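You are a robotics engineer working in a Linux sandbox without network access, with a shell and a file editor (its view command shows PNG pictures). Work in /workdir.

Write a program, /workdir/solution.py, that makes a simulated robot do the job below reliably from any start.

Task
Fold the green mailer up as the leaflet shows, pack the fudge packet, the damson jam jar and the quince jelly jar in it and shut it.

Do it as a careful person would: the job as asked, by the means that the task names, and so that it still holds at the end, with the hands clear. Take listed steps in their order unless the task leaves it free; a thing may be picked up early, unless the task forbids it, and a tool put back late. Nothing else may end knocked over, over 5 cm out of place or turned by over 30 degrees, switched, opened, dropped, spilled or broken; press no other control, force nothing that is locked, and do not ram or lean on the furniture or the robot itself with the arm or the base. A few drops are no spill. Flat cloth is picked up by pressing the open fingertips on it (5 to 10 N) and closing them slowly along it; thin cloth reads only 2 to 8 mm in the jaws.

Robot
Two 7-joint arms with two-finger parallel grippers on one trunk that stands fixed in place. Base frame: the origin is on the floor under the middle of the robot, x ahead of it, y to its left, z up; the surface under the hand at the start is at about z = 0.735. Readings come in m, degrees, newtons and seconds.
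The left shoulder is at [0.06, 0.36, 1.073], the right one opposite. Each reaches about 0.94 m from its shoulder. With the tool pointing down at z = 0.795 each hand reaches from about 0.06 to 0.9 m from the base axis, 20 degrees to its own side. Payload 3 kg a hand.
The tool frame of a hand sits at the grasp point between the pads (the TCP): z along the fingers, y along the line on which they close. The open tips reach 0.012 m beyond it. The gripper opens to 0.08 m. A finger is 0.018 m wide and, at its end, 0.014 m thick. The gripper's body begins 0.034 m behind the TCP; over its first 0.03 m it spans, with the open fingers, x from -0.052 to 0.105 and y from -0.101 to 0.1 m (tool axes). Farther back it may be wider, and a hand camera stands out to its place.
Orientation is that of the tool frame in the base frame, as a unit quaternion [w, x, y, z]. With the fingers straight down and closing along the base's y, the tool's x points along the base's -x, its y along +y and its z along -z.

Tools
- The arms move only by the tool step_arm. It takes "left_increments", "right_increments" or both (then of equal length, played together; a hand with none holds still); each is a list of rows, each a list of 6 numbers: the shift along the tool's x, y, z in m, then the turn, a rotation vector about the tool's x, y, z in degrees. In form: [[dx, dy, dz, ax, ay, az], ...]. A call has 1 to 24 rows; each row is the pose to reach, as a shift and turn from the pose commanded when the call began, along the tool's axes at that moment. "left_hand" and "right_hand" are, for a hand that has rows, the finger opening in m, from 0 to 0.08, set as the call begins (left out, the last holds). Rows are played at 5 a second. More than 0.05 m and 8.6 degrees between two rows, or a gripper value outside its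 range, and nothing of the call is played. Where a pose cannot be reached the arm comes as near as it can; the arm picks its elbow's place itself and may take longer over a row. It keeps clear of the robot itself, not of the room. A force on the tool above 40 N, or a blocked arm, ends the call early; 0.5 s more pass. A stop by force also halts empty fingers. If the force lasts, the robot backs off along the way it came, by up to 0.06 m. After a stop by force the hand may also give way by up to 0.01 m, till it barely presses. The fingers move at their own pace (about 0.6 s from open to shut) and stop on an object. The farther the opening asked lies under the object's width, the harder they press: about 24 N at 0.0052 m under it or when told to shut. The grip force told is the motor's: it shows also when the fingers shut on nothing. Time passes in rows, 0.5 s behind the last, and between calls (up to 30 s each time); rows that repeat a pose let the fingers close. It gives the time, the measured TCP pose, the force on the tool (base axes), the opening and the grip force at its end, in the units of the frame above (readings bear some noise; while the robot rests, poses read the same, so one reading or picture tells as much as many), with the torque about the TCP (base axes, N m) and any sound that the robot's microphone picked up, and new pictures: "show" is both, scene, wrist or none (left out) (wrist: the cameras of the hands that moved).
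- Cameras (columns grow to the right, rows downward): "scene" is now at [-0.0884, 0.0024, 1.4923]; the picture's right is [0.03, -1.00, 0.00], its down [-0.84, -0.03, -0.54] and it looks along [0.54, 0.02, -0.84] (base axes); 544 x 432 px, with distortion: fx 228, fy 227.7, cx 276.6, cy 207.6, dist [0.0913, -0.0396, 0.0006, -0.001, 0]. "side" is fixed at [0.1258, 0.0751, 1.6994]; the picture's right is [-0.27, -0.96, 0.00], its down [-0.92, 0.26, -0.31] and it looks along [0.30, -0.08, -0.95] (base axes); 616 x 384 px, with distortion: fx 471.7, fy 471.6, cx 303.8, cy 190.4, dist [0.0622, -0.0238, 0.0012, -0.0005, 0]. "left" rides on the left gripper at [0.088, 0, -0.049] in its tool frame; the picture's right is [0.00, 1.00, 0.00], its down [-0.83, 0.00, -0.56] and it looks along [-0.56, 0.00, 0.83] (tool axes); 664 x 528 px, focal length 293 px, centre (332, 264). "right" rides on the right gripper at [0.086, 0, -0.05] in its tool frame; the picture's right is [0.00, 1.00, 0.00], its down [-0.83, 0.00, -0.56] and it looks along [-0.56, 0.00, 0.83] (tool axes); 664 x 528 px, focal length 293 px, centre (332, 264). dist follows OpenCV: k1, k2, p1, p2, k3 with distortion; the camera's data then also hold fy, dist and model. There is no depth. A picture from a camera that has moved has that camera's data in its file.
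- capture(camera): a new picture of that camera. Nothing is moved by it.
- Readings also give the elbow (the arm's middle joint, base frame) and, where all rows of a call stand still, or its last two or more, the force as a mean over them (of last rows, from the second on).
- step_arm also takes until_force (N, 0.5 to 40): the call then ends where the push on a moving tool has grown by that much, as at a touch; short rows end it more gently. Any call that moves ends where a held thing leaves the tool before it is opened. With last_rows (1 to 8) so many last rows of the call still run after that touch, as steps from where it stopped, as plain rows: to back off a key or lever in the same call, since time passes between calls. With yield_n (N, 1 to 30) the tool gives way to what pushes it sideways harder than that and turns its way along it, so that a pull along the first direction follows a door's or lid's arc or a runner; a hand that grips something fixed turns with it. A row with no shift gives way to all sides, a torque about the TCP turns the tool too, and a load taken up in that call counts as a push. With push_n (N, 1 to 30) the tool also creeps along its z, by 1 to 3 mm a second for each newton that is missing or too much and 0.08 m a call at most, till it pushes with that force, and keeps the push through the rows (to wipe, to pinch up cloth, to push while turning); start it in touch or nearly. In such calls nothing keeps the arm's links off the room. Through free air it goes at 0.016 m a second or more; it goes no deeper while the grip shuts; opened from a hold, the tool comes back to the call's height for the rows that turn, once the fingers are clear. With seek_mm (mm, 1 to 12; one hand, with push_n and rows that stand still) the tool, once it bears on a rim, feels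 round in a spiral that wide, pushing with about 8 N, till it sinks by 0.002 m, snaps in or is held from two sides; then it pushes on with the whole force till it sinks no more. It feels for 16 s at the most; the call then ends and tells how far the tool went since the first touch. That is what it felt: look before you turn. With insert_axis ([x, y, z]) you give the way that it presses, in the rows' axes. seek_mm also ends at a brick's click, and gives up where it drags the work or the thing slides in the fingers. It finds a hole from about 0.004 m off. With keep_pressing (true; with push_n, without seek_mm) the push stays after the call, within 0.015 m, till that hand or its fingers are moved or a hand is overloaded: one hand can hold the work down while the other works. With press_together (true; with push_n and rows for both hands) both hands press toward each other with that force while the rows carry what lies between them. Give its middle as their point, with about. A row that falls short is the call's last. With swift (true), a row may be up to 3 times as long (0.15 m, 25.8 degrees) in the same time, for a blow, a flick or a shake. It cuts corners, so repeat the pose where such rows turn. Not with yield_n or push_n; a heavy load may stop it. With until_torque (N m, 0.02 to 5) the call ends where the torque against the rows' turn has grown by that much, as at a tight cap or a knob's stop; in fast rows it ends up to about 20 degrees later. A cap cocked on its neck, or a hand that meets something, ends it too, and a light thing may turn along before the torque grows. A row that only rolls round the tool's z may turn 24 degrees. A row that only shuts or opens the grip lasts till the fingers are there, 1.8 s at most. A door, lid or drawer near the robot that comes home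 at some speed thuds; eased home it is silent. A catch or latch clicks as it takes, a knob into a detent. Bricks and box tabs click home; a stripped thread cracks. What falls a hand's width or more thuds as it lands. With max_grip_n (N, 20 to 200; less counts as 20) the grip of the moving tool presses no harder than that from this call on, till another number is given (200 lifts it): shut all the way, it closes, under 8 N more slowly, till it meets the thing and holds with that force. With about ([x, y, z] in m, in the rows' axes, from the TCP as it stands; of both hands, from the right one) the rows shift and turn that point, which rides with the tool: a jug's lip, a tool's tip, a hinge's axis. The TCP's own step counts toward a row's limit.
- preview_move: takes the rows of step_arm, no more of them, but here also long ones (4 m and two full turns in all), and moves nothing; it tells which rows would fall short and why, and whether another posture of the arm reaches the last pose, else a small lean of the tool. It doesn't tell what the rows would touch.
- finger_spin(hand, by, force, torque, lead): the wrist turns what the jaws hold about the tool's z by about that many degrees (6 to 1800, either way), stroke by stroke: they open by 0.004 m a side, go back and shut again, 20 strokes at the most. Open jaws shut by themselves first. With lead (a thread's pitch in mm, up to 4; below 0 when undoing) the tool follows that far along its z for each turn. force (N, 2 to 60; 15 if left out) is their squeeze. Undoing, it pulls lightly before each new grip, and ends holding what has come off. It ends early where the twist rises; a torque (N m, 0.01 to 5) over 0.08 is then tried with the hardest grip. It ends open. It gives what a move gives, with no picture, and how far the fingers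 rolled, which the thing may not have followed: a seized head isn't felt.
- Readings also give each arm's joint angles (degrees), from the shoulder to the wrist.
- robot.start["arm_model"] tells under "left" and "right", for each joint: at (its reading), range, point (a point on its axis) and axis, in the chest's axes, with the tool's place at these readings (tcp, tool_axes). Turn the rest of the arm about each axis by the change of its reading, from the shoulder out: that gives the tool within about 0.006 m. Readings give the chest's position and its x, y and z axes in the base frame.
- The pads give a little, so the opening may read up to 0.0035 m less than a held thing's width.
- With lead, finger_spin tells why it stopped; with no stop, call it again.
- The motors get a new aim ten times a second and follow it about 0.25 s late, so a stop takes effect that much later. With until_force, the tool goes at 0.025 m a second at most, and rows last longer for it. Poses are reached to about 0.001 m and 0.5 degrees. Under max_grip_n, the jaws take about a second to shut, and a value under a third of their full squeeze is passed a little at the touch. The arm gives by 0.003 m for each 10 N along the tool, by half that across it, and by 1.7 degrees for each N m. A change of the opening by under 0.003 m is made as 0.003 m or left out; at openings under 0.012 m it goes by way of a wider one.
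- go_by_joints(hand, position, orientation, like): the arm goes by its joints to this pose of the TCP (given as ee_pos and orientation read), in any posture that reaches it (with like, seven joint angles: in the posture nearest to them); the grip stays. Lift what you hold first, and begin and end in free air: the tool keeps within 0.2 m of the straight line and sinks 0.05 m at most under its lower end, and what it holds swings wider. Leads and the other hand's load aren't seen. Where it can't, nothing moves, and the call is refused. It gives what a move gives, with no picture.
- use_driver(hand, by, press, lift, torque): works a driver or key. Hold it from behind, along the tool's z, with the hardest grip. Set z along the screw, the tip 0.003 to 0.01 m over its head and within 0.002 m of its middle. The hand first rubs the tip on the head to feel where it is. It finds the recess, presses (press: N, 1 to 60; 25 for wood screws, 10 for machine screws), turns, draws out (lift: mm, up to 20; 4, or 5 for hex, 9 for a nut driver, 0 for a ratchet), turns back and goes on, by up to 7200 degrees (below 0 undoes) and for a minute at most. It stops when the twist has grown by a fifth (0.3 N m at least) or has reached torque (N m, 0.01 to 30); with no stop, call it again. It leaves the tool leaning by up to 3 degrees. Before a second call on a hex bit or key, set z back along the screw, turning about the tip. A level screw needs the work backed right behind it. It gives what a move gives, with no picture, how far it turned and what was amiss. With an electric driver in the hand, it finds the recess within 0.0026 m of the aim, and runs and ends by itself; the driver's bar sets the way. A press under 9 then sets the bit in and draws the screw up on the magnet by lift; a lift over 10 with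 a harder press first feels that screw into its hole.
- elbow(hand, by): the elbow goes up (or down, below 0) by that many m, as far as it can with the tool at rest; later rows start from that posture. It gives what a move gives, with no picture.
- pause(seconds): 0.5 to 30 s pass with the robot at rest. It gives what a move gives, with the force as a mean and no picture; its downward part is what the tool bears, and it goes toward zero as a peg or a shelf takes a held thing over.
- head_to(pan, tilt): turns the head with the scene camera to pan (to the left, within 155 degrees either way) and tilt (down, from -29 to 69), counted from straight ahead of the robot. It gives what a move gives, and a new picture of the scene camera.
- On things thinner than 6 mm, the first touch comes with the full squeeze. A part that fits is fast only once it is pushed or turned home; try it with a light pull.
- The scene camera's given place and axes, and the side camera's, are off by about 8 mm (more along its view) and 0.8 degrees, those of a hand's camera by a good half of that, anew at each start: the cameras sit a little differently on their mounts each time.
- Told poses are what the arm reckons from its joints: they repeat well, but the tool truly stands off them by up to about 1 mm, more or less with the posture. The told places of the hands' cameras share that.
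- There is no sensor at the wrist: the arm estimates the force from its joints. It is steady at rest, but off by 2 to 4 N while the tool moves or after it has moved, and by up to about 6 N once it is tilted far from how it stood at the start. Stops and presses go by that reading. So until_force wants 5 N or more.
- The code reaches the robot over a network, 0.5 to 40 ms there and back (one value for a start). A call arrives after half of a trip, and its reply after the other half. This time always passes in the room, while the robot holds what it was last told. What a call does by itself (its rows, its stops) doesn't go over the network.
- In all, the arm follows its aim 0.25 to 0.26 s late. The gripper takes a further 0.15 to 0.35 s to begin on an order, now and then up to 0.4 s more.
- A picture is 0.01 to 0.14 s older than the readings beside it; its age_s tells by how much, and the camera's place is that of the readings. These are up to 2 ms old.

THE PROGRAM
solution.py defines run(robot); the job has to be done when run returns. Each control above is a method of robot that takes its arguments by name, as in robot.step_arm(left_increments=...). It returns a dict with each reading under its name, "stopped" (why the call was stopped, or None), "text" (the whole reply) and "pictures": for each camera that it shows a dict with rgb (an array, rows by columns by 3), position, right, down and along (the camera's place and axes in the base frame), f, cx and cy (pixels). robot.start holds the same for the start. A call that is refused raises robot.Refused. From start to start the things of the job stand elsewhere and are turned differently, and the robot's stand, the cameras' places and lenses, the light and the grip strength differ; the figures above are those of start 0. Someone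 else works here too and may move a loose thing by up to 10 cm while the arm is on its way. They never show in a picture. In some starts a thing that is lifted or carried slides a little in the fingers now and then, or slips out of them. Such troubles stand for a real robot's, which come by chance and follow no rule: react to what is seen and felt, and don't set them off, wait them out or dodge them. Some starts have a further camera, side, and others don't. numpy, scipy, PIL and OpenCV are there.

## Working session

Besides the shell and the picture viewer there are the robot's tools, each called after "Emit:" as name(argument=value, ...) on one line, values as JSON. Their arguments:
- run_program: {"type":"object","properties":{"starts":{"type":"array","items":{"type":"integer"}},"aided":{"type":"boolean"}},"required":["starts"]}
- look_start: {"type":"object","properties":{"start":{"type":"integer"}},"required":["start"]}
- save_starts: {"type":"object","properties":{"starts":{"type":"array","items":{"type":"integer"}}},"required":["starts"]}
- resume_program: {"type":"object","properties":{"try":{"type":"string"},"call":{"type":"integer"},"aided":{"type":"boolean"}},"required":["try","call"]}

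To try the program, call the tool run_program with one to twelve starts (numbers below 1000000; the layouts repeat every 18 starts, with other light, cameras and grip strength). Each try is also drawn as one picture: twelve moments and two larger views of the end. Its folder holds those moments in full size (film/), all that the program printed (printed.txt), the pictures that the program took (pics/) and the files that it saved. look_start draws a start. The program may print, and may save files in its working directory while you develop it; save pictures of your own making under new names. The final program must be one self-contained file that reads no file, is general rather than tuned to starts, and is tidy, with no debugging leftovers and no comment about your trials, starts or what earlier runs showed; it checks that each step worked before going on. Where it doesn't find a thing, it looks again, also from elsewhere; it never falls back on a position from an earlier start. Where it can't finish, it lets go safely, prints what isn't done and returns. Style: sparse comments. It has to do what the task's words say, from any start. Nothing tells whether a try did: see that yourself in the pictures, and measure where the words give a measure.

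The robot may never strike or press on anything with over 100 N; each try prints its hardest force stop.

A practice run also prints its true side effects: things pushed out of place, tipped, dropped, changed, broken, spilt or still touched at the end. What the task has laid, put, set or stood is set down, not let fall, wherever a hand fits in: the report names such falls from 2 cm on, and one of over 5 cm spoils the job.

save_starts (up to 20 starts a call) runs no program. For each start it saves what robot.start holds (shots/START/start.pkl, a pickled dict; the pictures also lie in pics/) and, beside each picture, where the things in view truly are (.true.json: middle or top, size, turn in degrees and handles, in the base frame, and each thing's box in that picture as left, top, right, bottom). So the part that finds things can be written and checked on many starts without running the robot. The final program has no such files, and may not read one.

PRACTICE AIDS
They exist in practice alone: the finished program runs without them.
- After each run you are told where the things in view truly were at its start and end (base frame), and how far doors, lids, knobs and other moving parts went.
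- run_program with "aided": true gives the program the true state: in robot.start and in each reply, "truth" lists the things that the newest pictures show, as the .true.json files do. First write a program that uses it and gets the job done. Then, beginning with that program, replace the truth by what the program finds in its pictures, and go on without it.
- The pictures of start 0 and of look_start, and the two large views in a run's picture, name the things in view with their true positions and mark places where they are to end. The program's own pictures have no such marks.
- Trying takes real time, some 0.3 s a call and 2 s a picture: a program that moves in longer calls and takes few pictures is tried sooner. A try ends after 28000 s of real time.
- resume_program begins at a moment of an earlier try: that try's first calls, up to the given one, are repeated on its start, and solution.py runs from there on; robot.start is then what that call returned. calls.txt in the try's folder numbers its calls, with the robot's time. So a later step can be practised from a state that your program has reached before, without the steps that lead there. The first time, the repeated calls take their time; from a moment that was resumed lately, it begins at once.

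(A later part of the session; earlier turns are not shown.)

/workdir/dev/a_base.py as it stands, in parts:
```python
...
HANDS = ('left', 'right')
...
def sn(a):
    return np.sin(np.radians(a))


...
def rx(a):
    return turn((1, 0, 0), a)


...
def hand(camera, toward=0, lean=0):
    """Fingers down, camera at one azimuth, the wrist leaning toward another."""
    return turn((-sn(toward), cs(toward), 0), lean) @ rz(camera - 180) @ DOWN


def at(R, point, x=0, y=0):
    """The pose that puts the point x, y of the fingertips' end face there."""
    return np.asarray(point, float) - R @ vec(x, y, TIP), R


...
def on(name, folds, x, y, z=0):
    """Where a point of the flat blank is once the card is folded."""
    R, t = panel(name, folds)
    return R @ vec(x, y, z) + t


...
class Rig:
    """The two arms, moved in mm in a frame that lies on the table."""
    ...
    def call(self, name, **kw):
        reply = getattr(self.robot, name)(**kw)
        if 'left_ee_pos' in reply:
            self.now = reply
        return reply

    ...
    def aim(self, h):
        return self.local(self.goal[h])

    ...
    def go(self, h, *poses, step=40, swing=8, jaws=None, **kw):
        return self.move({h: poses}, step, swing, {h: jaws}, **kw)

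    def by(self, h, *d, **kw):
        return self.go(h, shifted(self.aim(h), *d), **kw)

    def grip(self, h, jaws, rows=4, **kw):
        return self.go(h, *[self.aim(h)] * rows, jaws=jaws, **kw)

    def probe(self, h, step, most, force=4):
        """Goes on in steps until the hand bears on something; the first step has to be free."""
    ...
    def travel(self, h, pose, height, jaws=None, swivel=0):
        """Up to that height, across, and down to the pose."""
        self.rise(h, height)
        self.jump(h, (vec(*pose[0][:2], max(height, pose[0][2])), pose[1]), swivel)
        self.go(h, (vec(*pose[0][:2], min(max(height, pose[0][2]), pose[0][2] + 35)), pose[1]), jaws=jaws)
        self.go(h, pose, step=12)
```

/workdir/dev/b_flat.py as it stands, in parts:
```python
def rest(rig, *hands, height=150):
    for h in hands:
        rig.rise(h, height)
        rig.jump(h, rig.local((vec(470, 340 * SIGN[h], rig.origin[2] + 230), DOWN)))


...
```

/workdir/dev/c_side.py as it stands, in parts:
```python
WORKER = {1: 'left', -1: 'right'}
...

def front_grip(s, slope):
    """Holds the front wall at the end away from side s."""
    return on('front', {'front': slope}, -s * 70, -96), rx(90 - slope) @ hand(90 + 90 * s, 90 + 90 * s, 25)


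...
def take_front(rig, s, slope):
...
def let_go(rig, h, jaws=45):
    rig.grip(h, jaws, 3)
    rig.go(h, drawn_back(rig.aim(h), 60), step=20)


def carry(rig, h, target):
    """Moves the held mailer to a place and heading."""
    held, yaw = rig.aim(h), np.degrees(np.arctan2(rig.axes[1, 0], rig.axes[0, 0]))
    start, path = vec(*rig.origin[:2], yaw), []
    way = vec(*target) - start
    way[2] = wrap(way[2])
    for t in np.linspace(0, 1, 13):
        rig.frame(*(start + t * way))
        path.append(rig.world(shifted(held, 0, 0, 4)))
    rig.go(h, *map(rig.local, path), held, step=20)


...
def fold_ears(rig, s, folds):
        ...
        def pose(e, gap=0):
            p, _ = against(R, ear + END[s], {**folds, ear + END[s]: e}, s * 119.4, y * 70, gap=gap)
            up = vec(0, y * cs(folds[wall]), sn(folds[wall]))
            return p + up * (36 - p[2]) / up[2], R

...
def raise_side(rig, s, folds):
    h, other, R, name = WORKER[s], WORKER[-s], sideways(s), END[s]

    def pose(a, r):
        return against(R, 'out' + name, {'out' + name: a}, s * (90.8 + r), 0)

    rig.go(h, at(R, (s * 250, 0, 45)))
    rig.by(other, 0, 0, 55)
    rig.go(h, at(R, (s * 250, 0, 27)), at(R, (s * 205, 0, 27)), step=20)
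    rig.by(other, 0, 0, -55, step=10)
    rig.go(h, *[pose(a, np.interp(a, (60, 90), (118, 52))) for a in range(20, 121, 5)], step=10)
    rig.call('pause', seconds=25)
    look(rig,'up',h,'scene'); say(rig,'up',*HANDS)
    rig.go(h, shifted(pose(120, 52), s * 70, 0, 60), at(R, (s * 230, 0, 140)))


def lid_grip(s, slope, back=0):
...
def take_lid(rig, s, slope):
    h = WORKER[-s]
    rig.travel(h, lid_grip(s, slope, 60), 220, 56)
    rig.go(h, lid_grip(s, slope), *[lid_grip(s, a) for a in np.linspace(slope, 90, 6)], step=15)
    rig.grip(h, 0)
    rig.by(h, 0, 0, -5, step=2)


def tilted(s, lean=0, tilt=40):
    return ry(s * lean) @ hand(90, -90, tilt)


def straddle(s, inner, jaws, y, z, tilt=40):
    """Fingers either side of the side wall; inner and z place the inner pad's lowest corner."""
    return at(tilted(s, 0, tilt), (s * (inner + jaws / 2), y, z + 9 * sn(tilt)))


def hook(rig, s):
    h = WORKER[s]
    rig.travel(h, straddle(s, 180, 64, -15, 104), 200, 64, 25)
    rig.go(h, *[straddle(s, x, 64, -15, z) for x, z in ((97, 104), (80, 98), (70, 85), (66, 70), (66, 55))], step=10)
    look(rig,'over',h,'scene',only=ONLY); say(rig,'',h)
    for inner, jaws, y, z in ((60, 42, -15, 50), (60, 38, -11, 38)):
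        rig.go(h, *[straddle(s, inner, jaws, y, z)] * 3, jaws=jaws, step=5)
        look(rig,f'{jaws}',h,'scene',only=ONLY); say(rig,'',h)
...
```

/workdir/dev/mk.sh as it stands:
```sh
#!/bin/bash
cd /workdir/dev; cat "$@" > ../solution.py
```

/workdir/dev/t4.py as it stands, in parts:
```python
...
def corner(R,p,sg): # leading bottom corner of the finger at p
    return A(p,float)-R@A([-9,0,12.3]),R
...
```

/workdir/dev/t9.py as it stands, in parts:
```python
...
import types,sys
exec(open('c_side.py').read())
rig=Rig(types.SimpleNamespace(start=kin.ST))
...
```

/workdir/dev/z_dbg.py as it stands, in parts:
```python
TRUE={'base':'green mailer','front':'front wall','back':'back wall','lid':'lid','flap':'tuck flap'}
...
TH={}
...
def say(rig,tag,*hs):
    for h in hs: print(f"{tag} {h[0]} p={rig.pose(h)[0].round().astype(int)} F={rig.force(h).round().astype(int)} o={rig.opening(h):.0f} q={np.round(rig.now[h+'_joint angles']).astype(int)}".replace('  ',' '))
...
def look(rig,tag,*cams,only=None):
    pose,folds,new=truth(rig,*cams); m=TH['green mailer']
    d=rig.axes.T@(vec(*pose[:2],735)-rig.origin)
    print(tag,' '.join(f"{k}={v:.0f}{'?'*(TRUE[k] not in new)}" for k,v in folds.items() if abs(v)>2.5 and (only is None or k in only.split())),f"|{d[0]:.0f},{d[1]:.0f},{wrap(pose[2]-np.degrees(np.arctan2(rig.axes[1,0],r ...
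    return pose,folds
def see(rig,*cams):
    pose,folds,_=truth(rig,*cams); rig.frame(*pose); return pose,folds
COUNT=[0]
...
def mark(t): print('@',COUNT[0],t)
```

Emit:
resume_program(try="058_start4", call=111, aided=true)

```text
start 4: the program ran to its end; ended at 383 s after 96 calls; force stops 0; side effects: treat fudge broken; treat box left front ear is still touched; picture: runs/064_start4/film.png
truly, at the start (base frame, m): green mailer middle [0.458, 0.042, 0.736], turned 40.0 degrees; fudge packet middle [0.344, -0.242, 0.744], turned 117.0 degrees; green mailer inside top [0.455, 0.046, 0.738], turned 40.0 degrees; damson jam jar middle [0.414, 0.286, 0.755], turned -87.0 degrees; quince jelly jar middle [0.563, 0.285, 0.755], turned -8.0 degrees; green mailer left front ear middle [0.424, -0.088, 0.736], turned to -0.0 degrees (shut 90.0, open 0.0); green mailer left outer wall middle [0.363, -0.036, 0.736], turned to -0.0 degrees (shut 90.0, open 0.0); green mailer left wall top middle [0.336, -0.058, 0.736], turned to -0.0 degrees (shut 90.0, open 0.0); green mailer left inner wall middle [0.31, -0.079, 0.736], turned to -0.0 degrees (shut 90.0, open 0.0); green mailer front wall middle [0.509, -0.019, 0.736], turned to 0.0 degrees (shut 90.0, open 0.0); green mailer right inner wall middle [0.605, 0.164, 0.736], turned to -0.0 degrees (shut 90.0, open 0.0); green mailer left back ear middle [0.324, 0.034, 0.736], turned to 0.0 degrees (shut 90.0, open 0.0); green mailer right wall top middle [0.579, 0.143, 0.736], turned to -0.0 degrees (shut 90.0, open 0.0); green mailer right lid wing middle [0.435, 0.23, 0.736], turned to 0.0 degrees (shut 90.0, open 0.0); green mailer right back ear middle [0.491, 0.173, 0.736], turned to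 0.0 degrees (shut 90.0, open 0.0); green mailer back wall middle [0.406, 0.105, 0.736], turned to -0.0 degrees (shut 90.0, open 0.0)
truly, at the end (base frame, m): green mailer middle [0.46, 0.005, 0.738], turned 96.0 degrees; fudge packet middle [0.42, -0.44, 0.744], turned -180.0 degrees; green mailer inside top [0.456, 0.005, 0.739], turned 96.0 degrees; damson jam jar middle [0.381, 0.47, 0.755], turned -87.0 degrees; quince jelly jar middle [0.5, 0.47, 0.755], turned -8.0 degrees; green mailer left front ear middle [0.519, -0.085, 0.775], turned to 66.6 degrees (shut 90.0, open 0.0); green mailer left outer wall middle [0.473, -0.117, 0.74], turned to 3.3 degrees (shut 90.0, open 0.0); green mailer right front ear middle [0.499, 0.108, 0.775], turned to 58.4 degrees (shut 90.0, open 0.0); green mailer left back ear middle [0.419, -0.098, 0.772], turned to 59.5 degrees (shut 90.0, open 0.0); green mailer left wall top middle [0.476, -0.151, 0.742], turned to -1.4 degrees (shut 90.0, open 0.0); green mailer front wall middle [0.526, 0.012, 0.766], turned to 55.2 degrees (shut 90.0, open 0.0); green mailer left inner wall middle [0.479, -0.181, 0.758], turned to 29.3 degrees (shut 90.0, open 0.0); green mailer right outer wall middle [0.447, 0.127, 0.741], turned to 6.0 degrees (shut 90.0, open 0.0); green mailer back wall middle [0.393, -0.002, 0.762], turned to 55.2 degrees (shut 90.0, open 0.0); green mailer right inner wall middle [0.441, 0.174, 0.774], turned to 64.0 degrees (shut 90.0, open 0.0); green mailer right wall top middle [0.443, 0.161, 0.745], turned to 1.2 degrees (shut 90.0, open 0.0)
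truly, parts that move: green mailer left front ear turns from 90 (shut) to 0 (open) degrees: -0 at the start, -0 to 117.8 on the way, 66.6 at the end; green mailer left outer wall turns from 90 (shut) to 0 (open) degrees: -0 at the start, -10.7 to 3.3 on the way, 3.3 at the end; green mailer left wall top turns from 90 (shut) to 0 (open) degrees: -0 at the start, -1.5 to 12.6 on the way, -1.4 at the end; green mailer left inner wall turns from 90 (shut) to 0 (open) degrees: -0 at the start, -0 to 29.4 on the way, 29.3 at the end; green mailer front wall turns from 90 (shut) to 0 (open) degrees: 0 at the start, 0 to 85.1 on the way, 55.2 at the end; green mailer right inner wall turns from 90 (shut) to 0 (open) degrees: -0 at the start, -0 to 118.3 on the way, 64 at the end; green mailer left back ear turns from 90 (shut) to 0 (open) degrees: 0 at the start, 0 to 121.3 on the way, 59.5 at the end; green mailer right wall top turns from 90 (shut) to 0 (open) degrees: -0 at the start, -0 to 13.5 on the way, 1.2 at the end
@ 128 held
up front=62 back=55 fearR=58 bearR=59 outR=11 topR=7 inR=118 |-0,-0,0.3 
up l p=[77 -1 55] F=[ 1 -1 2] o=0 q=[ 17 28  5 136 101 51 19]
up r p=[-70 -72 43] F=[ 0 -1 4] o=3 q=[ 0 42 24 111 23 49 -81]
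side front=62 back=55 fearR=58 bearR=59? outR=6 inR=65 |-0,-0,0.2 
@ 150 side
@ 161 held
up front=61 back=54 fearL=58 bearL=60 outL=3 inL=29 fearR=58 bearR=59? outR=6 inR=65 |1,1,-0.2 
up l p=[ 70 -71 44] F=[-1 1 1] o=3 q=[ 0 41 24 112 25 49 -82]
up r p=[-77  0 54] F=[0 1 4] o=0 q=[ 16 28  5 135 98 52 19]
side front=62 back=54 fearL=58 bearL=60? outL=3 inL=29 fearR=58 bearR=59 outR=6 inR=65 |1,1,-0.3 
@ 184 side
B front=85 back=55 fearL=58 bearL=60? outL=3? inL=29 fearR=58 bearR=59 outR=6 inR=64 |-0,-0,-0.1 t1
@ 189 front
over front=85 back=55? fearL=58 bearL=60 outL=3 inL=29 |-1,-1,0.4 t1
 r p=[-99 -23 70] F=[1 2 3] o=64 q=[ 4 41 24 105  1 74 25]
42 front=85 back=55? fearL=71 bearL=60 outL=3 inL=29 |-1,-0,0.3 t1
 r p=[-82 -23 65] F=[-1 2 3] o=42 q=[ 6 42 24 103  1 74 26]
38 front=85 back=55? fearL=79 bearL=60 outL=3 inL=29 |-1,-0,0.3 t1
 r p=[-80 -19 53] F=[-1 0 3] o=38 q=[ 5 44 25 104  0 72 27]
@ 202 hooked
free front=55 back=55 fearL=67 bearL=60 outL=3 inL=29 |6,10,4.1 t2
 r p=[-80 -19 53] F=[-1 0 3] o=38 q=[ 5 44 25 104  0 72 27]
@ 207 free
```

```bash
cd /workdir/dev; python - <<'E'
s=open('c_side.py').read()
a=s.index('    rig.go(h, at(R, (s * 250, 0, 45)))'); b=s.index("    rig.call('pause', seconds=25)")
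s=s[:a]+'''    rig.go(h, at(R, (s * 250, 0, 45)))
    rig.by(other, 0, 0, 75, step=15)
    look(rig,'lifted',h,'scene'); print([round(TH[TRUE[k+name]]['centre'][2]*1000-735) for k in ('out','in')])
    rig.go(h, at(R, (s * 250, 0, 27)), at(R, (s * 190, 0, 27)), step=20)
    rig.by(other, 0, 0, -75, step=10)
    look(rig,'lowered',h,'scene')
    for part in (range(20,41,5),range(45,61,5),range(65,121,5)):
        rig.go(h, *[pose(a, np.interp(a, (20, 40, 55, 90), (100, 88, 66, 52))) for a in part], step=10)
        look(rig,f'a{part[-1]}',h,'scene')
'''+s[b:]
open('c_side.py','w').write(s)
E
cat > m7.py <<'E'
ONLY='front back outL topL inL fearL bearL'
def run(robot):
    rig=Rig(robot); COUNT[0]=128
    for s in (1,-1):
        A,B=WORKER[s],WORKER[-s]
        if s<0: take_front(rig,s,f['front']); let_go(rig,A)
        _,f=see(rig,B,'scene'); mark('held')
        fold_ears(rig,s,f); raise_side(rig,s,f); _,f=look(rig,'side',A,'scene'); mark('side')
    rig.go(B,*[front_grip(s,a) for a in (72,80,87)],step=5); see(rig,'left','scene'); look(rig,'B','left','scene'); mark('front')
    hook(rig,s); mark('hooked')
    let_go(rig,B,30); _,f=look(rig,'free','left','right','scene',only=ONLY); say(rig,'',A); mark('free')
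E
./mk.sh a_base.py z_dbg.py b_flat.py c_side.py m7.py
```

```text
(no output)
```

Emit:
resume_program(try="064_start4", call=128, aided=true)

```text
start 4: the program crashed; ended at 296 s after 40 calls; force stops 1, the hardest at 44 N; side effects: treat fudge broken; treat box front is still touched; picture: runs/065_start4/film.png
truly, at the start (base frame, m): green mailer middle [0.458, 0.042, 0.736], turned 40.0 degrees; fudge packet middle [0.344, -0.242, 0.744], turned 117.0 degrees; green mailer inside top [0.455, 0.046, 0.738], turned 40.0 degrees; damson jam jar middle [0.414, 0.286, 0.755], turned -87.0 degrees; quince jelly jar middle [0.563, 0.285, 0.755], turned -8.0 degrees; green mailer left front ear middle [0.424, -0.088, 0.736], turned to -0.0 degrees (shut 90.0, open 0.0); green mailer left outer wall middle [0.363, -0.036, 0.736], turned to -0.0 degrees (shut 90.0, open 0.0); green mailer left wall top middle [0.336, -0.058, 0.736], turned to -0.0 degrees (shut 90.0, open 0.0); green mailer left inner wall middle [0.31, -0.079, 0.736], turned to -0.0 degrees (shut 90.0, open 0.0); green mailer front wall middle [0.509, -0.019, 0.736], turned to 0.0 degrees (shut 90.0, open 0.0); green mailer right inner wall middle [0.605, 0.164, 0.736], turned to -0.0 degrees (shut 90.0, open 0.0); green mailer left back ear middle [0.324, 0.034, 0.736], turned to 0.0 degrees (shut 90.0, open 0.0); green mailer right wall top middle [0.579, 0.143, 0.736], turned to -0.0 degrees (shut 90.0, open 0.0); green mailer right lid wing middle [0.435, 0.23, 0.736], turned to 0.0 degrees (shut 90.0, open 0.0); green mailer right back ear middle [0.491, 0.173, 0.736], turned to 0.0 degrees (shut 90.0, open 0.0); green mailer back wall middle [0.406, 0.105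, 0.736], turned to -0.0 degrees (shut 90.0, open 0.0)
truly, at the end (base frame, m): green mailer middle [0.468, -0.001, 0.737], turned 91.0 degrees; fudge packet middle [0.42, -0.44, 0.744], turned -180.0 degrees; green mailer inside top [0.464, -0.001, 0.738], turned 91.0 degrees; damson jam jar middle [0.381, 0.47, 0.755], turned -87.0 degrees; quince jelly jar middle [0.5, 0.47, 0.755], turned -8.0 degrees; green mailer left front ear middle [0.533, -0.109, 0.763], turned to 0.0 degrees (shut 90.0, open 0.0); green mailer right front ear middle [0.511, 0.085, 0.773], turned to 96.7 degrees (shut 90.0, open 0.0); green mailer front wall middle [0.532, 0.0, 0.764], turned to 62.1 degrees (shut 90.0, open 0.0); green mailer right outer wall middle [0.466, 0.103, 0.765], turned to 64.2 degrees (shut 90.0, open 0.0); green mailer right wall top middle [0.466, 0.119, 0.796], turned to 0.1 degrees (shut 90.0, open 0.0); green mailer left outer wall middle [0.471, -0.124, 0.737], turned to 0.1 degrees (shut 90.0, open 0.0); green mailer right inner wall middle [0.465, 0.133, 0.827], turned to 1.1 degrees (shut 90.0, open 0.0); green mailer left wall top middle [0.471, -0.159, 0.737], turned to -0.0 degrees (shut 90.0, open 0.0); green mailer right back ear middle [0.413, 0.09, 0.773], turned to 75.6 degrees (shut 90.0, open 0.0); green mailer left back ear middle [0.402, -0.111, 0.759], turned to 0.1 degrees (shut 90.0, open 0.0); green mailer left inner wall middle [0.472, -0.193, 0.737], turned to -0.0 degrees (shut 90.0, open 0.0)
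truly, parts that move: green mailer left front ear turns from 90 (shut) to 0 (open) degrees: -0 at the start, -0 to -0 on the way, 0 at the end; green mailer left outer wall turns from 90 (shut) to 0 (open) degrees: -0 at the start, -0 to 0.1 on the way, 0.1 at the end; green mailer left wall top turns from 90 (shut) to 0 (open) degrees: -0 at the start, -0 to -0 on the way, -0 at the end; green mailer left inner wall turns from 90 (shut) to 0 (open) degrees: -0 at the start, -0 to -0 on the way, -0 at the end; green mailer front wall turns from 90 (shut) to 0 (open) degrees: 0 at the start, 0 to 74.8 on the way, 62.1 at the end; green mailer right inner wall turns from 90 (shut) to 0 (open) degrees: -0 at the start, -0 to 7.4 on the way, 1.1 at the end; green mailer left back ear turns from 90 (shut) to 0 (open) degrees: 0 at the start, 0 to 0.1 on the way, 0.1 at the end; green mailer right wall top turns from 90 (shut) to 0 (open) degrees: -0 at the start, -0.1 to 8.2 on the way, 0.1 at the end
@ 130 held
lifted front=36 back=60 fearR=58 |0,-1,0.0 t26
[54, 54]
lowered front=61 back=60? fearR=58 bearR=58 outR=15 topR=8 inR=7 |-2,2,1.3 
a40 front=61 back=60? fearR=58 bearR=58 outR=36 topR=6 inR=5 |-2,2,1.3 
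a60 front=61 back=60? fearR=70 bearR=68 outR=57 topR=3 |-2,2,1.3 
a120 front=61 back=49 fearR=155 bearR=134 outR=111 |-5,2,1.9 
up front=60 back=46 fearR=156 bearR=130 outR=112 |-5,3,2.2 
up l p=[80 0 55] F=[7 0 4] o=0 q=[ 16 28  5 136 100 51 19]
up r p=[-73 -73 43] F=[-4 0 3] o=3 q=[ -1 42 24 111 22 50 -82]
side front=61 back=49 fearR=93 bearR=130? outR=64 |-1,1,1.0 
@ 163 side
  MSG stopped in row 4 (left hand): the force on the tool passed its limit at 44 N (the readings are from after the stop); the commanded pose is now the measured one
  l p=[ 69 -80 60] F=[0 0 0] o=50 q=[ 1 40 23 110 25 52 -81]
  r p=[-70 -71 44] F=[1 0 0] o=3 q=[ -1 41 25 112 23 49 -82]
Traceback (most recent call last):
  File "solution.py", line 527, in run
    if s<0: take_front(rig,s,f['front']); let_go(rig,A)
            ~~~~~~~~~~^^^^^^^^^^^^^^^^^^
  File "solution.py", line 427, in take_front
    rig.go(h, pose, step=15)
    ~~~~~~^^^^^^^^^^^^^^^^^^
  File "solution.py", line 189, in go
    return self.move({h: poses}, step, swing, {h: jaws}, **kw)
           ~~~~~~~~~^^^^^^^^^^^^^^^^^^^^^^^^^^^^^^^^^^^^^^^^^^
  File "solution.py", line 180, in move
    raise Trouble('the arm met something')
<run_path>.Trouble: the arm met something
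```

```bash
cd /workdir/dev; python - <<'E'
s=open('c_side.py').read()
a=s.index('def front_grip'); b=s.index('def carry')
s=s[:a]+'''def front_grip(s, slope, height=47):
    """Holds the front wall at the end away from side s."""
    return on('front', {'front': slope}, -s * 68, -49 - height), rx(90 - slope) @ hand(90 + 90 * s, 90 + 90 * s, 25)


def drawn_back(pose, by):
    return pose[0] - by * pose[1][:, 2], pose[1]


def take_front(rig, s, slope):
    h, held = WORKER[-s], max(slope, 62)
    R = front_grip(s, held)[1]
    rig.travel(h, (front_grip(s, slope, 95)[0], R), 200, 40, 25)
    rig.go(h, (front_grip(s, slope)[0], R), step=10)
    rig.grip(h, 0)
    rig.go(h, front_grip(s, held), step=5)


def let_go(rig, h, jaws=40):
    rig.grip(h, jaws, 3)
    up = np.cross((1, 0, 0), rig.aim(h)[1][:, 1])
    rig.by(h, *(60 * up * np.sign(up[2])), step=20)


'''+s[b:]
s=s.replace('''    look(rig,'lifted',h,'scene'); print([round(TH[TRUE[k+name]]['centre'][2]*1000-735) for k in ('out','in')])
''','').replace('''    look(rig,'lowered',h,'scene')
    for part in (range(20,41,5),range(45,61,5),range(65,121,5)):
        rig.go(h, *[pose(a, np.interp(a, (20, 40, 55, 90), (100, 88, 66, 52))) for a in part], step=10)
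        look(rig,f'a{part[-1]}',h,'scene')
''','''    rig.go(h, *[pose(a, np.interp(a, (20, 40, 55, 90), (100, 88, 66, 52))) for a in range(20, 121, 5)], step=10)
''').replace("; say(rig,'up',*HANDS)","")
open('c_side.py','w').write(s)
E
sed -i 's/COUNT\[0\]=128/COUNT[0]=163; _,f=see(rig,"right","scene")/; s/for s in (1,-1):/for s in (-1,):/' m7.py
./mk.sh a_base.py z_dbg.py b_flat.py c_side.py m7.py
```

```text
(no output)
```

Emit:
resume_program(try="065_start4", call=163, aided=true)

```text
start 4: the program ran to its end; ended at 378 s after 58 calls; force stops 0; side effects: treat fudge broken; treat box left side is still touched; treat box left inner is still touched; picture: runs/066_start4/film.png
truly, at the start (base frame, m): green mailer middle [0.458, 0.042, 0.736], turned 40.0 degrees; fudge packet middle [0.344, -0.242, 0.744], turned 117.0 degrees; green mailer inside top [0.455, 0.046, 0.738], turned 40.0 degrees; damson jam jar middle [0.414, 0.286, 0.755], turned -87.0 degrees; quince jelly jar middle [0.563, 0.285, 0.755], turned -8.0 degrees; green mailer left front ear middle [0.424, -0.088, 0.736], turned to -0.0 degrees (shut 90.0, open 0.0); green mailer left outer wall middle [0.363, -0.036, 0.736], turned to -0.0 degrees (shut 90.0, open 0.0); green mailer left wall top middle [0.336, -0.058, 0.736], turned to -0.0 degrees (shut 90.0, open 0.0); green mailer left inner wall middle [0.31, -0.079, 0.736], turned to -0.0 degrees (shut 90.0, open 0.0); green mailer front wall middle [0.509, -0.019, 0.736], turned to 0.0 degrees (shut 90.0, open 0.0); green mailer right inner wall middle [0.605, 0.164, 0.736], turned to -0.0 degrees (shut 90.0, open 0.0); green mailer left back ear middle [0.324, 0.034, 0.736], turned to 0.0 degrees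 (shut 90.0, open 0.0); green mailer right wall top middle [0.579, 0.143, 0.736], turned to -0.0 degrees (shut 90.0, open 0.0); green mailer right lid wing middle [0.435, 0.23, 0.736], turned to 0.0 degrees (shut 90.0, open 0.0); green mailer right back ear middle [0.491, 0.173, 0.736], turned to 0.0 degrees (shut 90.0, open 0.0); green mailer back wall middle [0.406, 0.105, 0.736], turned to -0.0 degrees (shut 90.0, open 0.0)
truly, at the end (base frame, m): green mailer middle [0.463, -0.005, 0.737], turned 94.0 degrees; fudge packet middle [0.42, -0.44, 0.744], turned -180.0 degrees; green mailer inside top [0.459, -0.005, 0.738], turned 94.0 degrees; damson jam jar middle [0.381, 0.47, 0.755], turned -87.0 degrees; quince jelly jar middle [0.5, 0.47, 0.755], turned -8.0 degrees; green mailer left inner wall middle [0.468, -0.07, 0.781], turned to 73.9 degrees (shut 90.0, open 0.0); green mailer left wall top middle [0.469, -0.094, 0.801], turned to 63.8 degrees (shut 90.0, open 0.0); green mailer left outer wall middle [0.469, -0.096, 0.768], turned to 88.4 degrees (shut 90.0, open 0.0); green mailer left front ear middle [0.518, -0.089, 0.773], turned to 88.7 degrees (shut 90.0, open 0.0); green mailer left back ear middle [0.418, -0.096, 0.773], turned to 90.1 degrees (shut 90.0, open 0.0); green mailer right front ear middle [0.505, 0.087, 0.773], turned to 86.5 degrees (shut 90.0, open 0.0); green mailer front wall middle [0.53, 0.0, 0.762], turned to 54.8 degrees (shut 90.0, open 0.0); green mailer right wall top middle [0.454, 0.12, 0.793], turned to 0.1 degrees (shut 90.0, open 0.0); green mailer right inner wall middle [0.453, 0.138, 0.822], turned to 1.0 degrees (shut 90.0, open 0.0); green mailer right outer wall middle [0.455, 0.102, 0.763], turned to 58.3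 degrees (shut 90.0, open 0.0); green mailer back wall middle [0.394, -0.01, 0.761], turned to 50.6 degrees (shut 90.0, open 0.0)
truly, parts that move: green mailer left front ear turns from 90 (shut) to 0 (open) degrees: -0 at the start, -0 to 156.1 on the way, 88.7 at the end; green mailer left outer wall turns from 90 (shut) to 0 (open) degrees: -0 at the start, -0 to 112.2 on the way, 88.4 at the end; green mailer left wall top turns from 90 (shut) to 0 (open) degrees: -0 at the start, -0.1 to 70 on the way, 63.8 at the end; green mailer left inner wall turns from 90 (shut) to 0 (open) degrees: -0 at the start, -0 to 74.6 on the way, 73.9 at the end; green mailer front wall turns from 90 (shut) to 0 (open) degrees: 0 at the start, 0 to 86.3 on the way, 54.8 at the end; green mailer right inner wall turns from 90 (shut) to 0 (open) degrees: -0 at the start, -0 to 7.4 on the way, 1 at the end; green mailer left back ear turns from 90 (shut) to 0 (open) degrees: 0 at the start, 0 to 135.8 on the way, 90.1 at the end; green mailer right wall top turns from 90 (shut) to 0 (open) degrees: -0 at the start, -0.1 to 8.2 on the way, 0.1 at the end
@ 176 held
up front=60 back=46 fearL=156 bearL=131 outL=112 fearR=87 bearR=76? outR=59 |6,4,-2.4 
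side front=61 back=49 fearL=94 bearL=131? outL=64 fearR=87 bearR=76 outR=59 |2,2,-1.1 
@ 198 side
B front=86 back=50 fearL=94 bearL=131? outL=64? fearR=87 bearR=76 outR=59 |0,0,0.0 
@ 203 front
over front=86 back=50? fearL=94 bearL=85 outL=84 topL=70 inL=52 |-1,-0,0.0 
 r p=[-98 -23 70] F=[3 0 5] o=64 q=[ 4 40 24 106  2 73 25]
42 front=86 back=50? fearL=89 bearL=85 outL=84 topL=66 inL=60 |-1,-0,0.2 
 r p=[-82 -22 65] F=[0 0 4] o=42 q=[ 5 42 24 104  2 73 27]
38 front=86 back=50 fearL=89? bearL=87 outL=86 topL=66 inL=75 |-1,-0,0.0 
 r p=[-79 -18 53] F=[ 2 -1 6] o=38 q=[ 6 43 24 104  2 72 27]
@ 216 hooked
free front=55 back=51 fearL=89 bearL=90 outL=88 topL=64 inL=74 |-5,4,3.0 
 r p=[-79 -18 53] F=[1 0 4] o=38 q=[ 6 43 24 104  2 72 27]
@ 221 free
```

```bash
cd /workdir/dev; cat > m7.py <<'E'
ONLY='front back outL topL inL fearL bearL'
def run(robot):
    rig=Rig(robot); COUNT[0]=216; s=-1; A,B=WORKER[s],WORKER[-s]; _,f=see(rig,"right","scene")
    rig.go(B,front_grip(s,89),step=3)
    rig.go(A,straddle(s,60,38,-18,38),step=3)
    rig.probe(A,(0,0,-2),9,8); print(); say(rig,'',A,B); look(rig,'palm','left','right','scene',only=ONLY); mark('palm')
    rig.grip(B,20); look(rig,'open','left','right','scene',only=ONLY)
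    let_go(rig,B,26); _,f=look(rig,'free','left','right','scene',only=ONLY); say(rig,'',A); mark('free')
    rest(rig,B)
    take_lid(rig,s,f['back']); look(rig,'lid','left','right','scene',only=ONLY); say(rig,'',A,B); mark('lid')
E
./mk.sh a_base.py z_dbg.py b_flat.py c_side.py m7.py
```

```text
(no output)
```

Emit:
resume_program(try="066_start4", call=216, aided=true)

```text
start 4: the program ran to its end; ended at 401 s after 31 calls; force stops 0; side effects: treat fudge broken; treat box right dust is still touched; treat box left side is still touched; treat box left inner is still touched; treat box left front ear is still touched; picture: runs/067_start4/film.png
truly, at the start (base frame, m): green mailer middle [0.458, 0.042, 0.736], turned 40.0 degrees; fudge packet middle [0.344, -0.242, 0.744], turned 117.0 degrees; green mailer inside top [0.455, 0.046, 0.738], turned 40.0 degrees; damson jam jar middle [0.414, 0.286, 0.755], turned -87.0 degrees; quince jelly jar middle [0.563, 0.285, 0.755], turned -8.0 degrees; green mailer left front ear middle [0.424, -0.088, 0.736], turned to -0.0 degrees (shut 90.0, open 0.0); green mailer left outer wall middle [0.363, -0.036, 0.736], turned to -0.0 degrees (shut 90.0, open 0.0); green mailer left wall top middle [0.336, -0.058, 0.736], turned to -0.0 degrees (shut 90.0, open 0.0); green mailer left inner wall middle [0.31, -0.079, 0.736], turned to -0.0 degrees (shut 90.0, open 0.0); green mailer front wall middle [0.509, -0.019, 0.736], turned to 0.0 degrees (shut 90.0, open 0.0); green mailer right inner wall middle [0.605, 0.164, 0.736], turned to -0.0 degrees (shut 90.0, open 0.0); green mailer left back ear middle [0.324, 0.034, 0.736], turned to 0.0 degrees (shut 90.0, open 0.0); green mailer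 right wall top middle [0.579, 0.143, 0.736], turned to -0.0 degrees (shut 90.0, open 0.0); green mailer right lid wing middle [0.435, 0.23, 0.736], turned to 0.0 degrees (shut 90.0, open 0.0); green mailer right back ear middle [0.491, 0.173, 0.736], turned to 0.0 degrees (shut 90.0, open 0.0); green mailer back wall middle [0.406, 0.105, 0.736], turned to -0.0 degrees (shut 90.0, open 0.0)
truly, at the end (base frame, m): green mailer middle [0.47, -0.003, 0.736], turned 88.0 degrees; fudge packet middle [0.42, -0.44, 0.744], turned -180.0 degrees; green mailer inside top [0.466, -0.003, 0.738], turned 88.0 degrees; damson jam jar middle [0.381, 0.47, 0.755], turned -87.0 degrees; quince jelly jar middle [0.5, 0.47, 0.755], turned -8.0 degrees; green mailer left front ear middle [0.511, -0.092, 0.773], turned to 90.1 degrees (shut 90.0, open 0.0); green mailer right lid wing middle [0.417, 0.102, 0.846], turned to -3.8 degrees (shut 90.0, open 0.0); green mailer left inner wall middle [0.467, -0.072, 0.779], turned to 82.8 degrees (shut 90.0, open 0.0); green mailer left outer wall middle [0.466, -0.095, 0.768], turned to 87.4 degrees (shut 90.0, open 0.0); green mailer left wall top middle [0.466, -0.093, 0.801], turned to 61.9 degrees (shut 90.0, open 0.0); green mailer left back ear middle [0.436, -0.089, 0.768], turned to 89.0 degrees (shut 90.0, open 0.0); green mailer front wall middle [0.534, -0.005, 0.764], turned to 60.5 degrees (shut 90.0, open 0.0); green mailer right inner wall middle [0.475, 0.14, 0.822], turned to 1.1 degrees (shut 90.0, open 0.0); green mailer lid middle [0.415, -0.001, 0.847], turned to 5.1 degrees (shut 90.0, open 0.0); green mailer right wall top middle [0.474, 0.123, 0.793], turned to 0.1 degrees (shut 90.0, open 0.0); green mailer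 right back ear middle [0.442, 0.088, 0.768], turned to 83.4 degrees (shut 90.0, open 0.0)
truly, parts that move: green mailer left front ear turns from 90 (shut) to 0 (open) degrees: -0 at the start, -0 to 156.1 on the way, 90.1 at the end; green mailer left outer wall turns from 90 (shut) to 0 (open) degrees: -0 at the start, -0 to 112.2 on the way, 87.4 at the end; green mailer left wall top turns from 90 (shut) to 0 (open) degrees: -0 at the start, -0.1 to 70 on the way, 61.9 at the end; green mailer left inner wall turns from 90 (shut) to 0 (open) degrees: -0 at the start, -0 to 83.8 on the way, 82.8 at the end; green mailer front wall turns from 90 (shut) to 0 (open) degrees: 0 at the start, 0 to 88.7 on the way, 60.5 at the end; green mailer right inner wall turns from 90 (shut) to 0 (open) degrees: -0 at the start, -0 to 1.1 on the way, 1.1 at the end; green mailer left back ear turns from 90 (shut) to 0 (open) degrees: 0 at the start, 0 to 135.8 on the way, 89 at the end; green mailer right wall top turns from 90 (shut) to 0 (open) degrees: -0 at the start, -0 to 0.1 on the way, 0.1 at the end
   probe 4.1   probe 7.9   probe 10.3
 r p=[-78 -26 50] F=[ 1 6 17] o=38 q=[ 5 44 25 103  0 71 26]
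 l p=[ 68 -50 48] F=[ 1 -2 -1] o=3 q=[ -2 34 33 132 34 10 -96]
palm front=88 fearL=89 bearL=87 outL=87 topL=64 inL=79 |-0,-0,0.7 
@ 227 palm
open front=80 fearL=89 bearL=88 outL=88 topL=63 inL=83 |-2,0,1.4 
free front=79 back=51 fearL=89 bearL=88 outL=88 topL=63 inL=83 |-2,0,1.4 
 r p=[-80 -28 46] F=[2 0 9] o=38 q=[ 5 45 24 102  0 72 27]
@ 236 free
lid front=60 back=51? fearL=90 bearL=89 outL=87 topL=62 inL=83 |-2,-2,-3.6 
 r p=[-80 -26 46] F=[1 0 5] o=38 q=[ 5 45 24 102  0 72 27]
 l p=[ 97 49 136] F=[ 0 1 15] o=3 q=[ 35  4  -3 150  89  32 -138]
@ 247 lid
```

```bash
cd /workdir/runs/067_start4; ls pics | head -30; python - <<'E'
import cv2,glob,numpy as np
f=sorted(glob.glob('pics/*left.png')); print(f)
cv2.imwrite('/tmp/v.png',np.hstack([cv2.imread(f[0]),cv2.imread(f[2])]))
E
```

```text
255_scene.json
255_scene.png
256_right.json
256_right.png
257_scene.json
257_scene.png
264_left.json
264_left.png
265_right.json
265_right.png
266_scene.json
266_scene.png
268_left.json
268_left.png
269_right.json
269_right.png
270_scene.json
270_scene.png
273_left.json
273_left.png
274_right.json
274_right.png
275_scene.json
275_scene.png
284_left.json
284_left.png
285_right.json
285_right.png
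286_scene.json
286_scene.png
['pics/264_left.png', 'pics/268_left.png', 'pics/273_left.png', 'pics/284_left.png']
```

View /tmp/v.png

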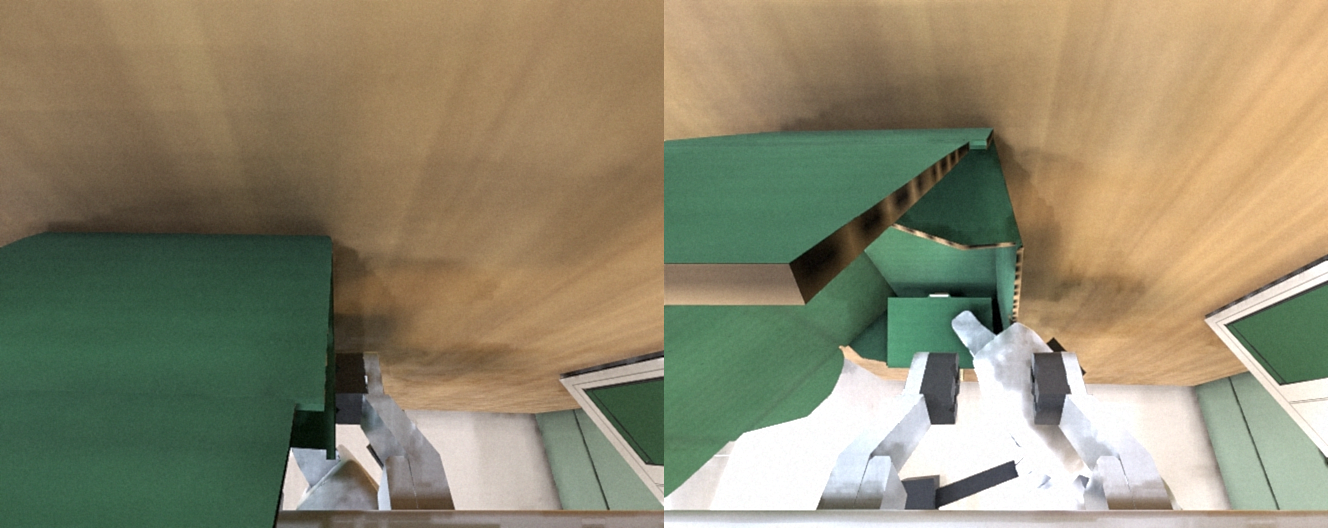

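```bash
cd /workdir/dev; cat > m7.py <<'E'
ONLY='front back lid outL topL inL'
def gf(rig,h): return f"g={rig.now[h+'_grip_force']:.1f}"
def run(robot):
    rig=Rig(robot); COUNT[0]=216; s=-1; A,B=WORKER[s],WORKER[-s]; _,f=see(rig,"right","scene")
    rig.go(B,front_grip(s,91),step=3)
    for inner,jaws,z in((66,28,37),(75,18,37),(83.7,7.4,37)):
        rig.go(A,*[straddle(s,inner,jaws,-9,z)]*4,jaws=jaws,step=4); look(rig,f'{jaws}','left','right','scene',only=ONLY); say(rig,gf(rig,A),A)
    mark('clamp')
    let_go(rig,B,26); _,f=look(rig,'free','left','right','scene',only=ONLY); say(rig,gf(rig,A),A); mark('free')
    rest(rig,B)
    take_lid(rig,s,f['back']); rig.by(B,0,0,4); look(rig,'lid','left','right','scene',only=ONLY); say(rig,gf(rig,A),A,B); mark('lid')
    for i in range(4):
        rig.by(A,0,0,-2.5); look(rig,'press','left','right','scene',only=ONLY); say(rig,gf(rig,A)+' click'*('click' in rig.heard),A)
E
./mk.sh a_base.py z_dbg.py b_flat.py c_side.py m7.py
```

```text
(no output)
```

Emit:
resume_program(try="066_start4", call=216, aided=true)

```text
start 4: the program ran to its end; ended at 404 s after 48 calls; force stops 0; side effects: treat fudge broken; treat box lid is still touched; treat box right dust is still touched; treat box left side is still touched; treat box left inner is still touched; picture: runs/068_start4/film.png
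truly, at the start (base frame, m): green mailer middle [0.458, 0.042, 0.736], turned 40.0 degrees; fudge packet middle [0.344, -0.242, 0.744], turned 117.0 degrees; green mailer inside top [0.455, 0.046, 0.738], turned 40.0 degrees; damson jam jar middle [0.414, 0.286, 0.755], turned -87.0 degrees; quince jelly jar middle [0.563, 0.285, 0.755], turned -8.0 degrees; green mailer left front ear middle [0.424, -0.088, 0.736], turned to -0.0 degrees (shut 90.0, open 0.0); green mailer left outer wall middle [0.363, -0.036, 0.736], turned to -0.0 degrees (shut 90.0, open 0.0); green mailer left wall top middle [0.336, -0.058, 0.736], turned to -0.0 degrees (shut 90.0, open 0.0); green mailer left inner wall middle [0.31, -0.079, 0.736], turned to -0.0 degrees (shut 90.0, open 0.0); green mailer front wall middle [0.509, -0.019, 0.736], turned to 0.0 degrees (shut 90.0, open 0.0); green mailer right inner wall middle [0.605, 0.164, 0.736], turned to -0.0 degrees (shut 90.0, open 0.0); green mailer left back ear middle [0.324, 0.034, 0.736], turned to 0.0 degrees (shut 90.0, open 0.0); green mailer right wall top middle [0.579, 0.143, 0.736], turned to -0.0 degrees (shut 90.0, open 0.0); green mailer right lid wing middle [0.435, 0.23, 0.736], turned to 0.0 degrees (shut 90.0, open 0.0); green mailer right back ear middle [0.491, 0.173, 0.736], turned to 0.0 degrees (shut 90.0, open 0.0); green mailer back wall middle [0.406, 0.105, 0.736], turned to -0.0 degrees (shut 90.0, open 0.0)
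truly, at the end (base frame, m): green mailer middle [0.483, -0.002, 0.737], turned 83.0 degrees; fudge packet middle [0.42, -0.44, 0.744], turned -180.0 degrees; green mailer inside top [0.479, -0.002, 0.739], turned 83.0 degrees; damson jam jar middle [0.381, 0.47, 0.755], turned -87.0 degrees; quince jelly jar middle [0.5, 0.47, 0.755], turned -8.0 degrees; green mailer left inner wall middle [0.474, -0.087, 0.772], turned to 119.7 degrees (shut 90.0, open 0.0); green mailer left wall top middle [0.473, -0.09, 0.801], turned to 59.9 degrees (shut 90.0, open 0.0); green mailer left front ear middle [0.501, -0.093, 0.767], turned to 90.0 degrees (shut 90.0, open 0.0); green mailer left outer wall middle [0.473, -0.093, 0.768], turned to 90.4 degrees (shut 90.0, open 0.0); green mailer right lid wing middle [0.412, 0.108, 0.836], turned to -5.9 degrees (shut 90.0, open 0.0); green mailer left back ear middle [0.425, -0.084, 0.773], turned to 90.0 degrees (shut 90.0, open 0.0); green mailer front wall middle [0.532, -0.008, 0.768], turned to 89.6 degrees (shut 90.0, open 0.0); green mailer lid middle [0.403, 0.006, 0.836], turned to 40.3 degrees (shut 90.0, open 0.0); green mailer right back ear middle [0.445, 0.095, 0.774], turned to 75.5 degrees (shut 90.0, open 0.0); green mailer tuck flap middle [0.41, 0.005, 0.911], turned to 0.1 degrees (shut 90.0, open 0.0); green mailer right inner wall middle [0.499, 0.137, 0.825], turned to 1.1 degrees (shut 90.0, open 0.0)
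truly, parts that move: green mailer left front ear turns from 90 (shut) to 0 (open) degrees: -0 at the start, -0 to 90 on the way, 90 at the end; green mailer left outer wall turns from 90 (shut) to 0 (open) degrees: -0 at the start, -0 to 90.5 on the way, 90.4 at the end; green mailer left wall top turns from 90 (shut) to 0 (open) degrees: -0 at the start, -0 to 65.7 on the way, 59.9 at the end; green mailer left inner wall turns from 90 (shut) to 0 (open) degrees: -0 at the start, -0 to 122.6 on the way, 119.7 at the end; green mailer front wall turns from 90 (shut) to 0 (open) degrees: 0 at the start, 0 to 90 on the way, 89.6 at the end; green mailer right inner wall turns from 90 (shut) to 0 (open) degrees: -0 at the start, -0 to 1.1 on the way, 1.1 at the end; green mailer left back ear turns from 90 (shut) to 0 (open) degrees: 0 at the start, 0 to 90 on the way, 90 at the end; green mailer right wall top turns from 90 (shut) to 0 (open) degrees: -0 at the start, -0 to 0.1 on the way, 0.1 at the end
28 front=90 back=51 outL=89 topL=56 inL=98 |1,0,-0.0 
g=2.7 r p=[-81 -16 52] F=[1 1 3] o=25 q=[ 6 43 24 105  2 71 27]
18 front=90 back=51 outL=89 topL=55 inL=107 |0,0,0.0 t1
g=4.7 r p=[-84 -16 53] F=[3 2 3] o=19 q=[ 5 42 24 106  2 71 26]
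7.4 front=90 back=51 outL=90 topL=54 inL=122 |-0,0,0.2 t1
g=14.0 r p=[-87 -17 52] F=[6 1 4] o=10 q=[ 4 42 25 106  1 71 26]
@ 231 clamp
free front=90 back=52 outL=90 topL=53 inL=123 |-1,1,0.4 
g=17.1 r p=[-88 -17 52] F=[2 1 6] o=10 q=[ 4 43 25 106  1 71 26]
@ 236 free
lid front=90 back=52? lid=41 outL=90 topL=58 inL=121 |-2,-16,-7.7 
g=21.0 r p=[-92 -20 52] F=[-7 -6 2] o=11 q=[ 4 42 24 106  1 71 27]
g=21.0 l p=[ 98 50 135] F=[8 6 5] o=3 q=[ 35  4  -4 150  87  34 -137]
@ 248 lid
press front=90 back=52? lid=41 outL=90 topL=58 inL=121 |-2,-16,-7.7 
g=21.6 r p=[-91 -20 52] F=[-9 -3 8] o=11 q=[ 4 42 24 106  1 71 27]
press front=90 back=52? lid=41 outL=90 topL=59 inL=121 |-2,-16,-7.8 
g=20.9 r p=[-91 -20 52] F=[-10 -1 16] o=11 q=[ 4 42 24 106  1 71 27]
press front=90 back=52? lid=40 outL=90 topL=59 inL=120 |-2,-16,-7.4 
g=21.6 r p=[-91 -20 51] F=[-12  1 22] o=11 q=[ 4 43 24 106  1 71 27]
press front=90 back=52? lid=40 outL=90 topL=60 inL=120 |-2,-16,-7.5 
g=21.4 r p=[-91 -21 51] F=[-10  0 30] o=11 q=[ 4 43 24 106  1 71 27]
```

```bash
cd /workdir/dev; python - <<'E'
s=open('c_side.py').read()
a=s.index('def tilted')
s=s[:a]+'''def straddle(s, inner, jaws, z, y=10, tilt=25):
    """Fingers either side of the side wall; inner and z place the inner pad's lowest corner."""
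    return at(hand(90, -90, tilt), (s * (inner + jaws / 2), y, z + 9 * sn(tilt)))


def hook(rig, s):
    h = WORKER[s]
    rig.travel(h, straddle(s, 180, 64, 104), 200, 64, 25)
    rig.go(h, *[straddle(s, x, 64, z) for x, z in ((97, 104), (80, 98), (70, 85), (66, 70), (66, 55))], step=10)
    look(rig,'over',h,'scene',only=ONLY); say(rig,'',h)
    for inner, jaws, z in ((60, 42, 50), (60, 38, 38), (66, 28, 36), (75, 18, 36), (83.7, 7.4, 36)):
        rig.go(h, *[straddle(s, inner, jaws, z)] * 3, jaws=jaws, step=5)
        look(rig,f'{jaws}',h,'scene',only=ONLY); say(rig,gf(rig,h),h)
'''
open('c_side.py','w').write(s)
E
cat >> z_dbg.py <<'E'
def gf(rig,h): return f"g={rig.now[h+'_grip_force']:.1f}"+' CLICK'*('click' in rig.heard)
E
cat > m7.py <<'E'
ONLY='front back lid outR topR inR'
def run(robot):
    rig=Rig(robot); COUNT[0]=198; s=1; A,B=WORKER[s],WORKER[-s]; _,f=see(rig,"right","scene")
    take_lid(rig,s,f['back']); let_go(rig,A); see(rig,'left','scene'); look(rig,'lid','left','right','scene'); mark('lid')
    hook(rig,s); mark('clamp')
    rig.grip(B,40); rig.go(B,drawn_back(rig.aim(B),70)); rest(rig,B); _,f=look(rig,'free','left','right','scene',only=ONLY); mark('free')
    take_front(rig,s,f['front'])
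    for a in (62,70,78,84,90):
        rig.go(B,front_grip(s,a),step=3); look(rig,f'f{a}','right','scene',only=ONLY); say(rig,gf(rig,A),B)
    mark('front')
    for i in range(4):
        rig.by(A,0,0,-2.5); look(rig,'press','left','right','scene',only=ONLY); say(rig,gf(rig,A),A)
E
./mk.sh a_base.py z_dbg.py b_flat.py c_side.py m7.py
```

```text
(no output)
```

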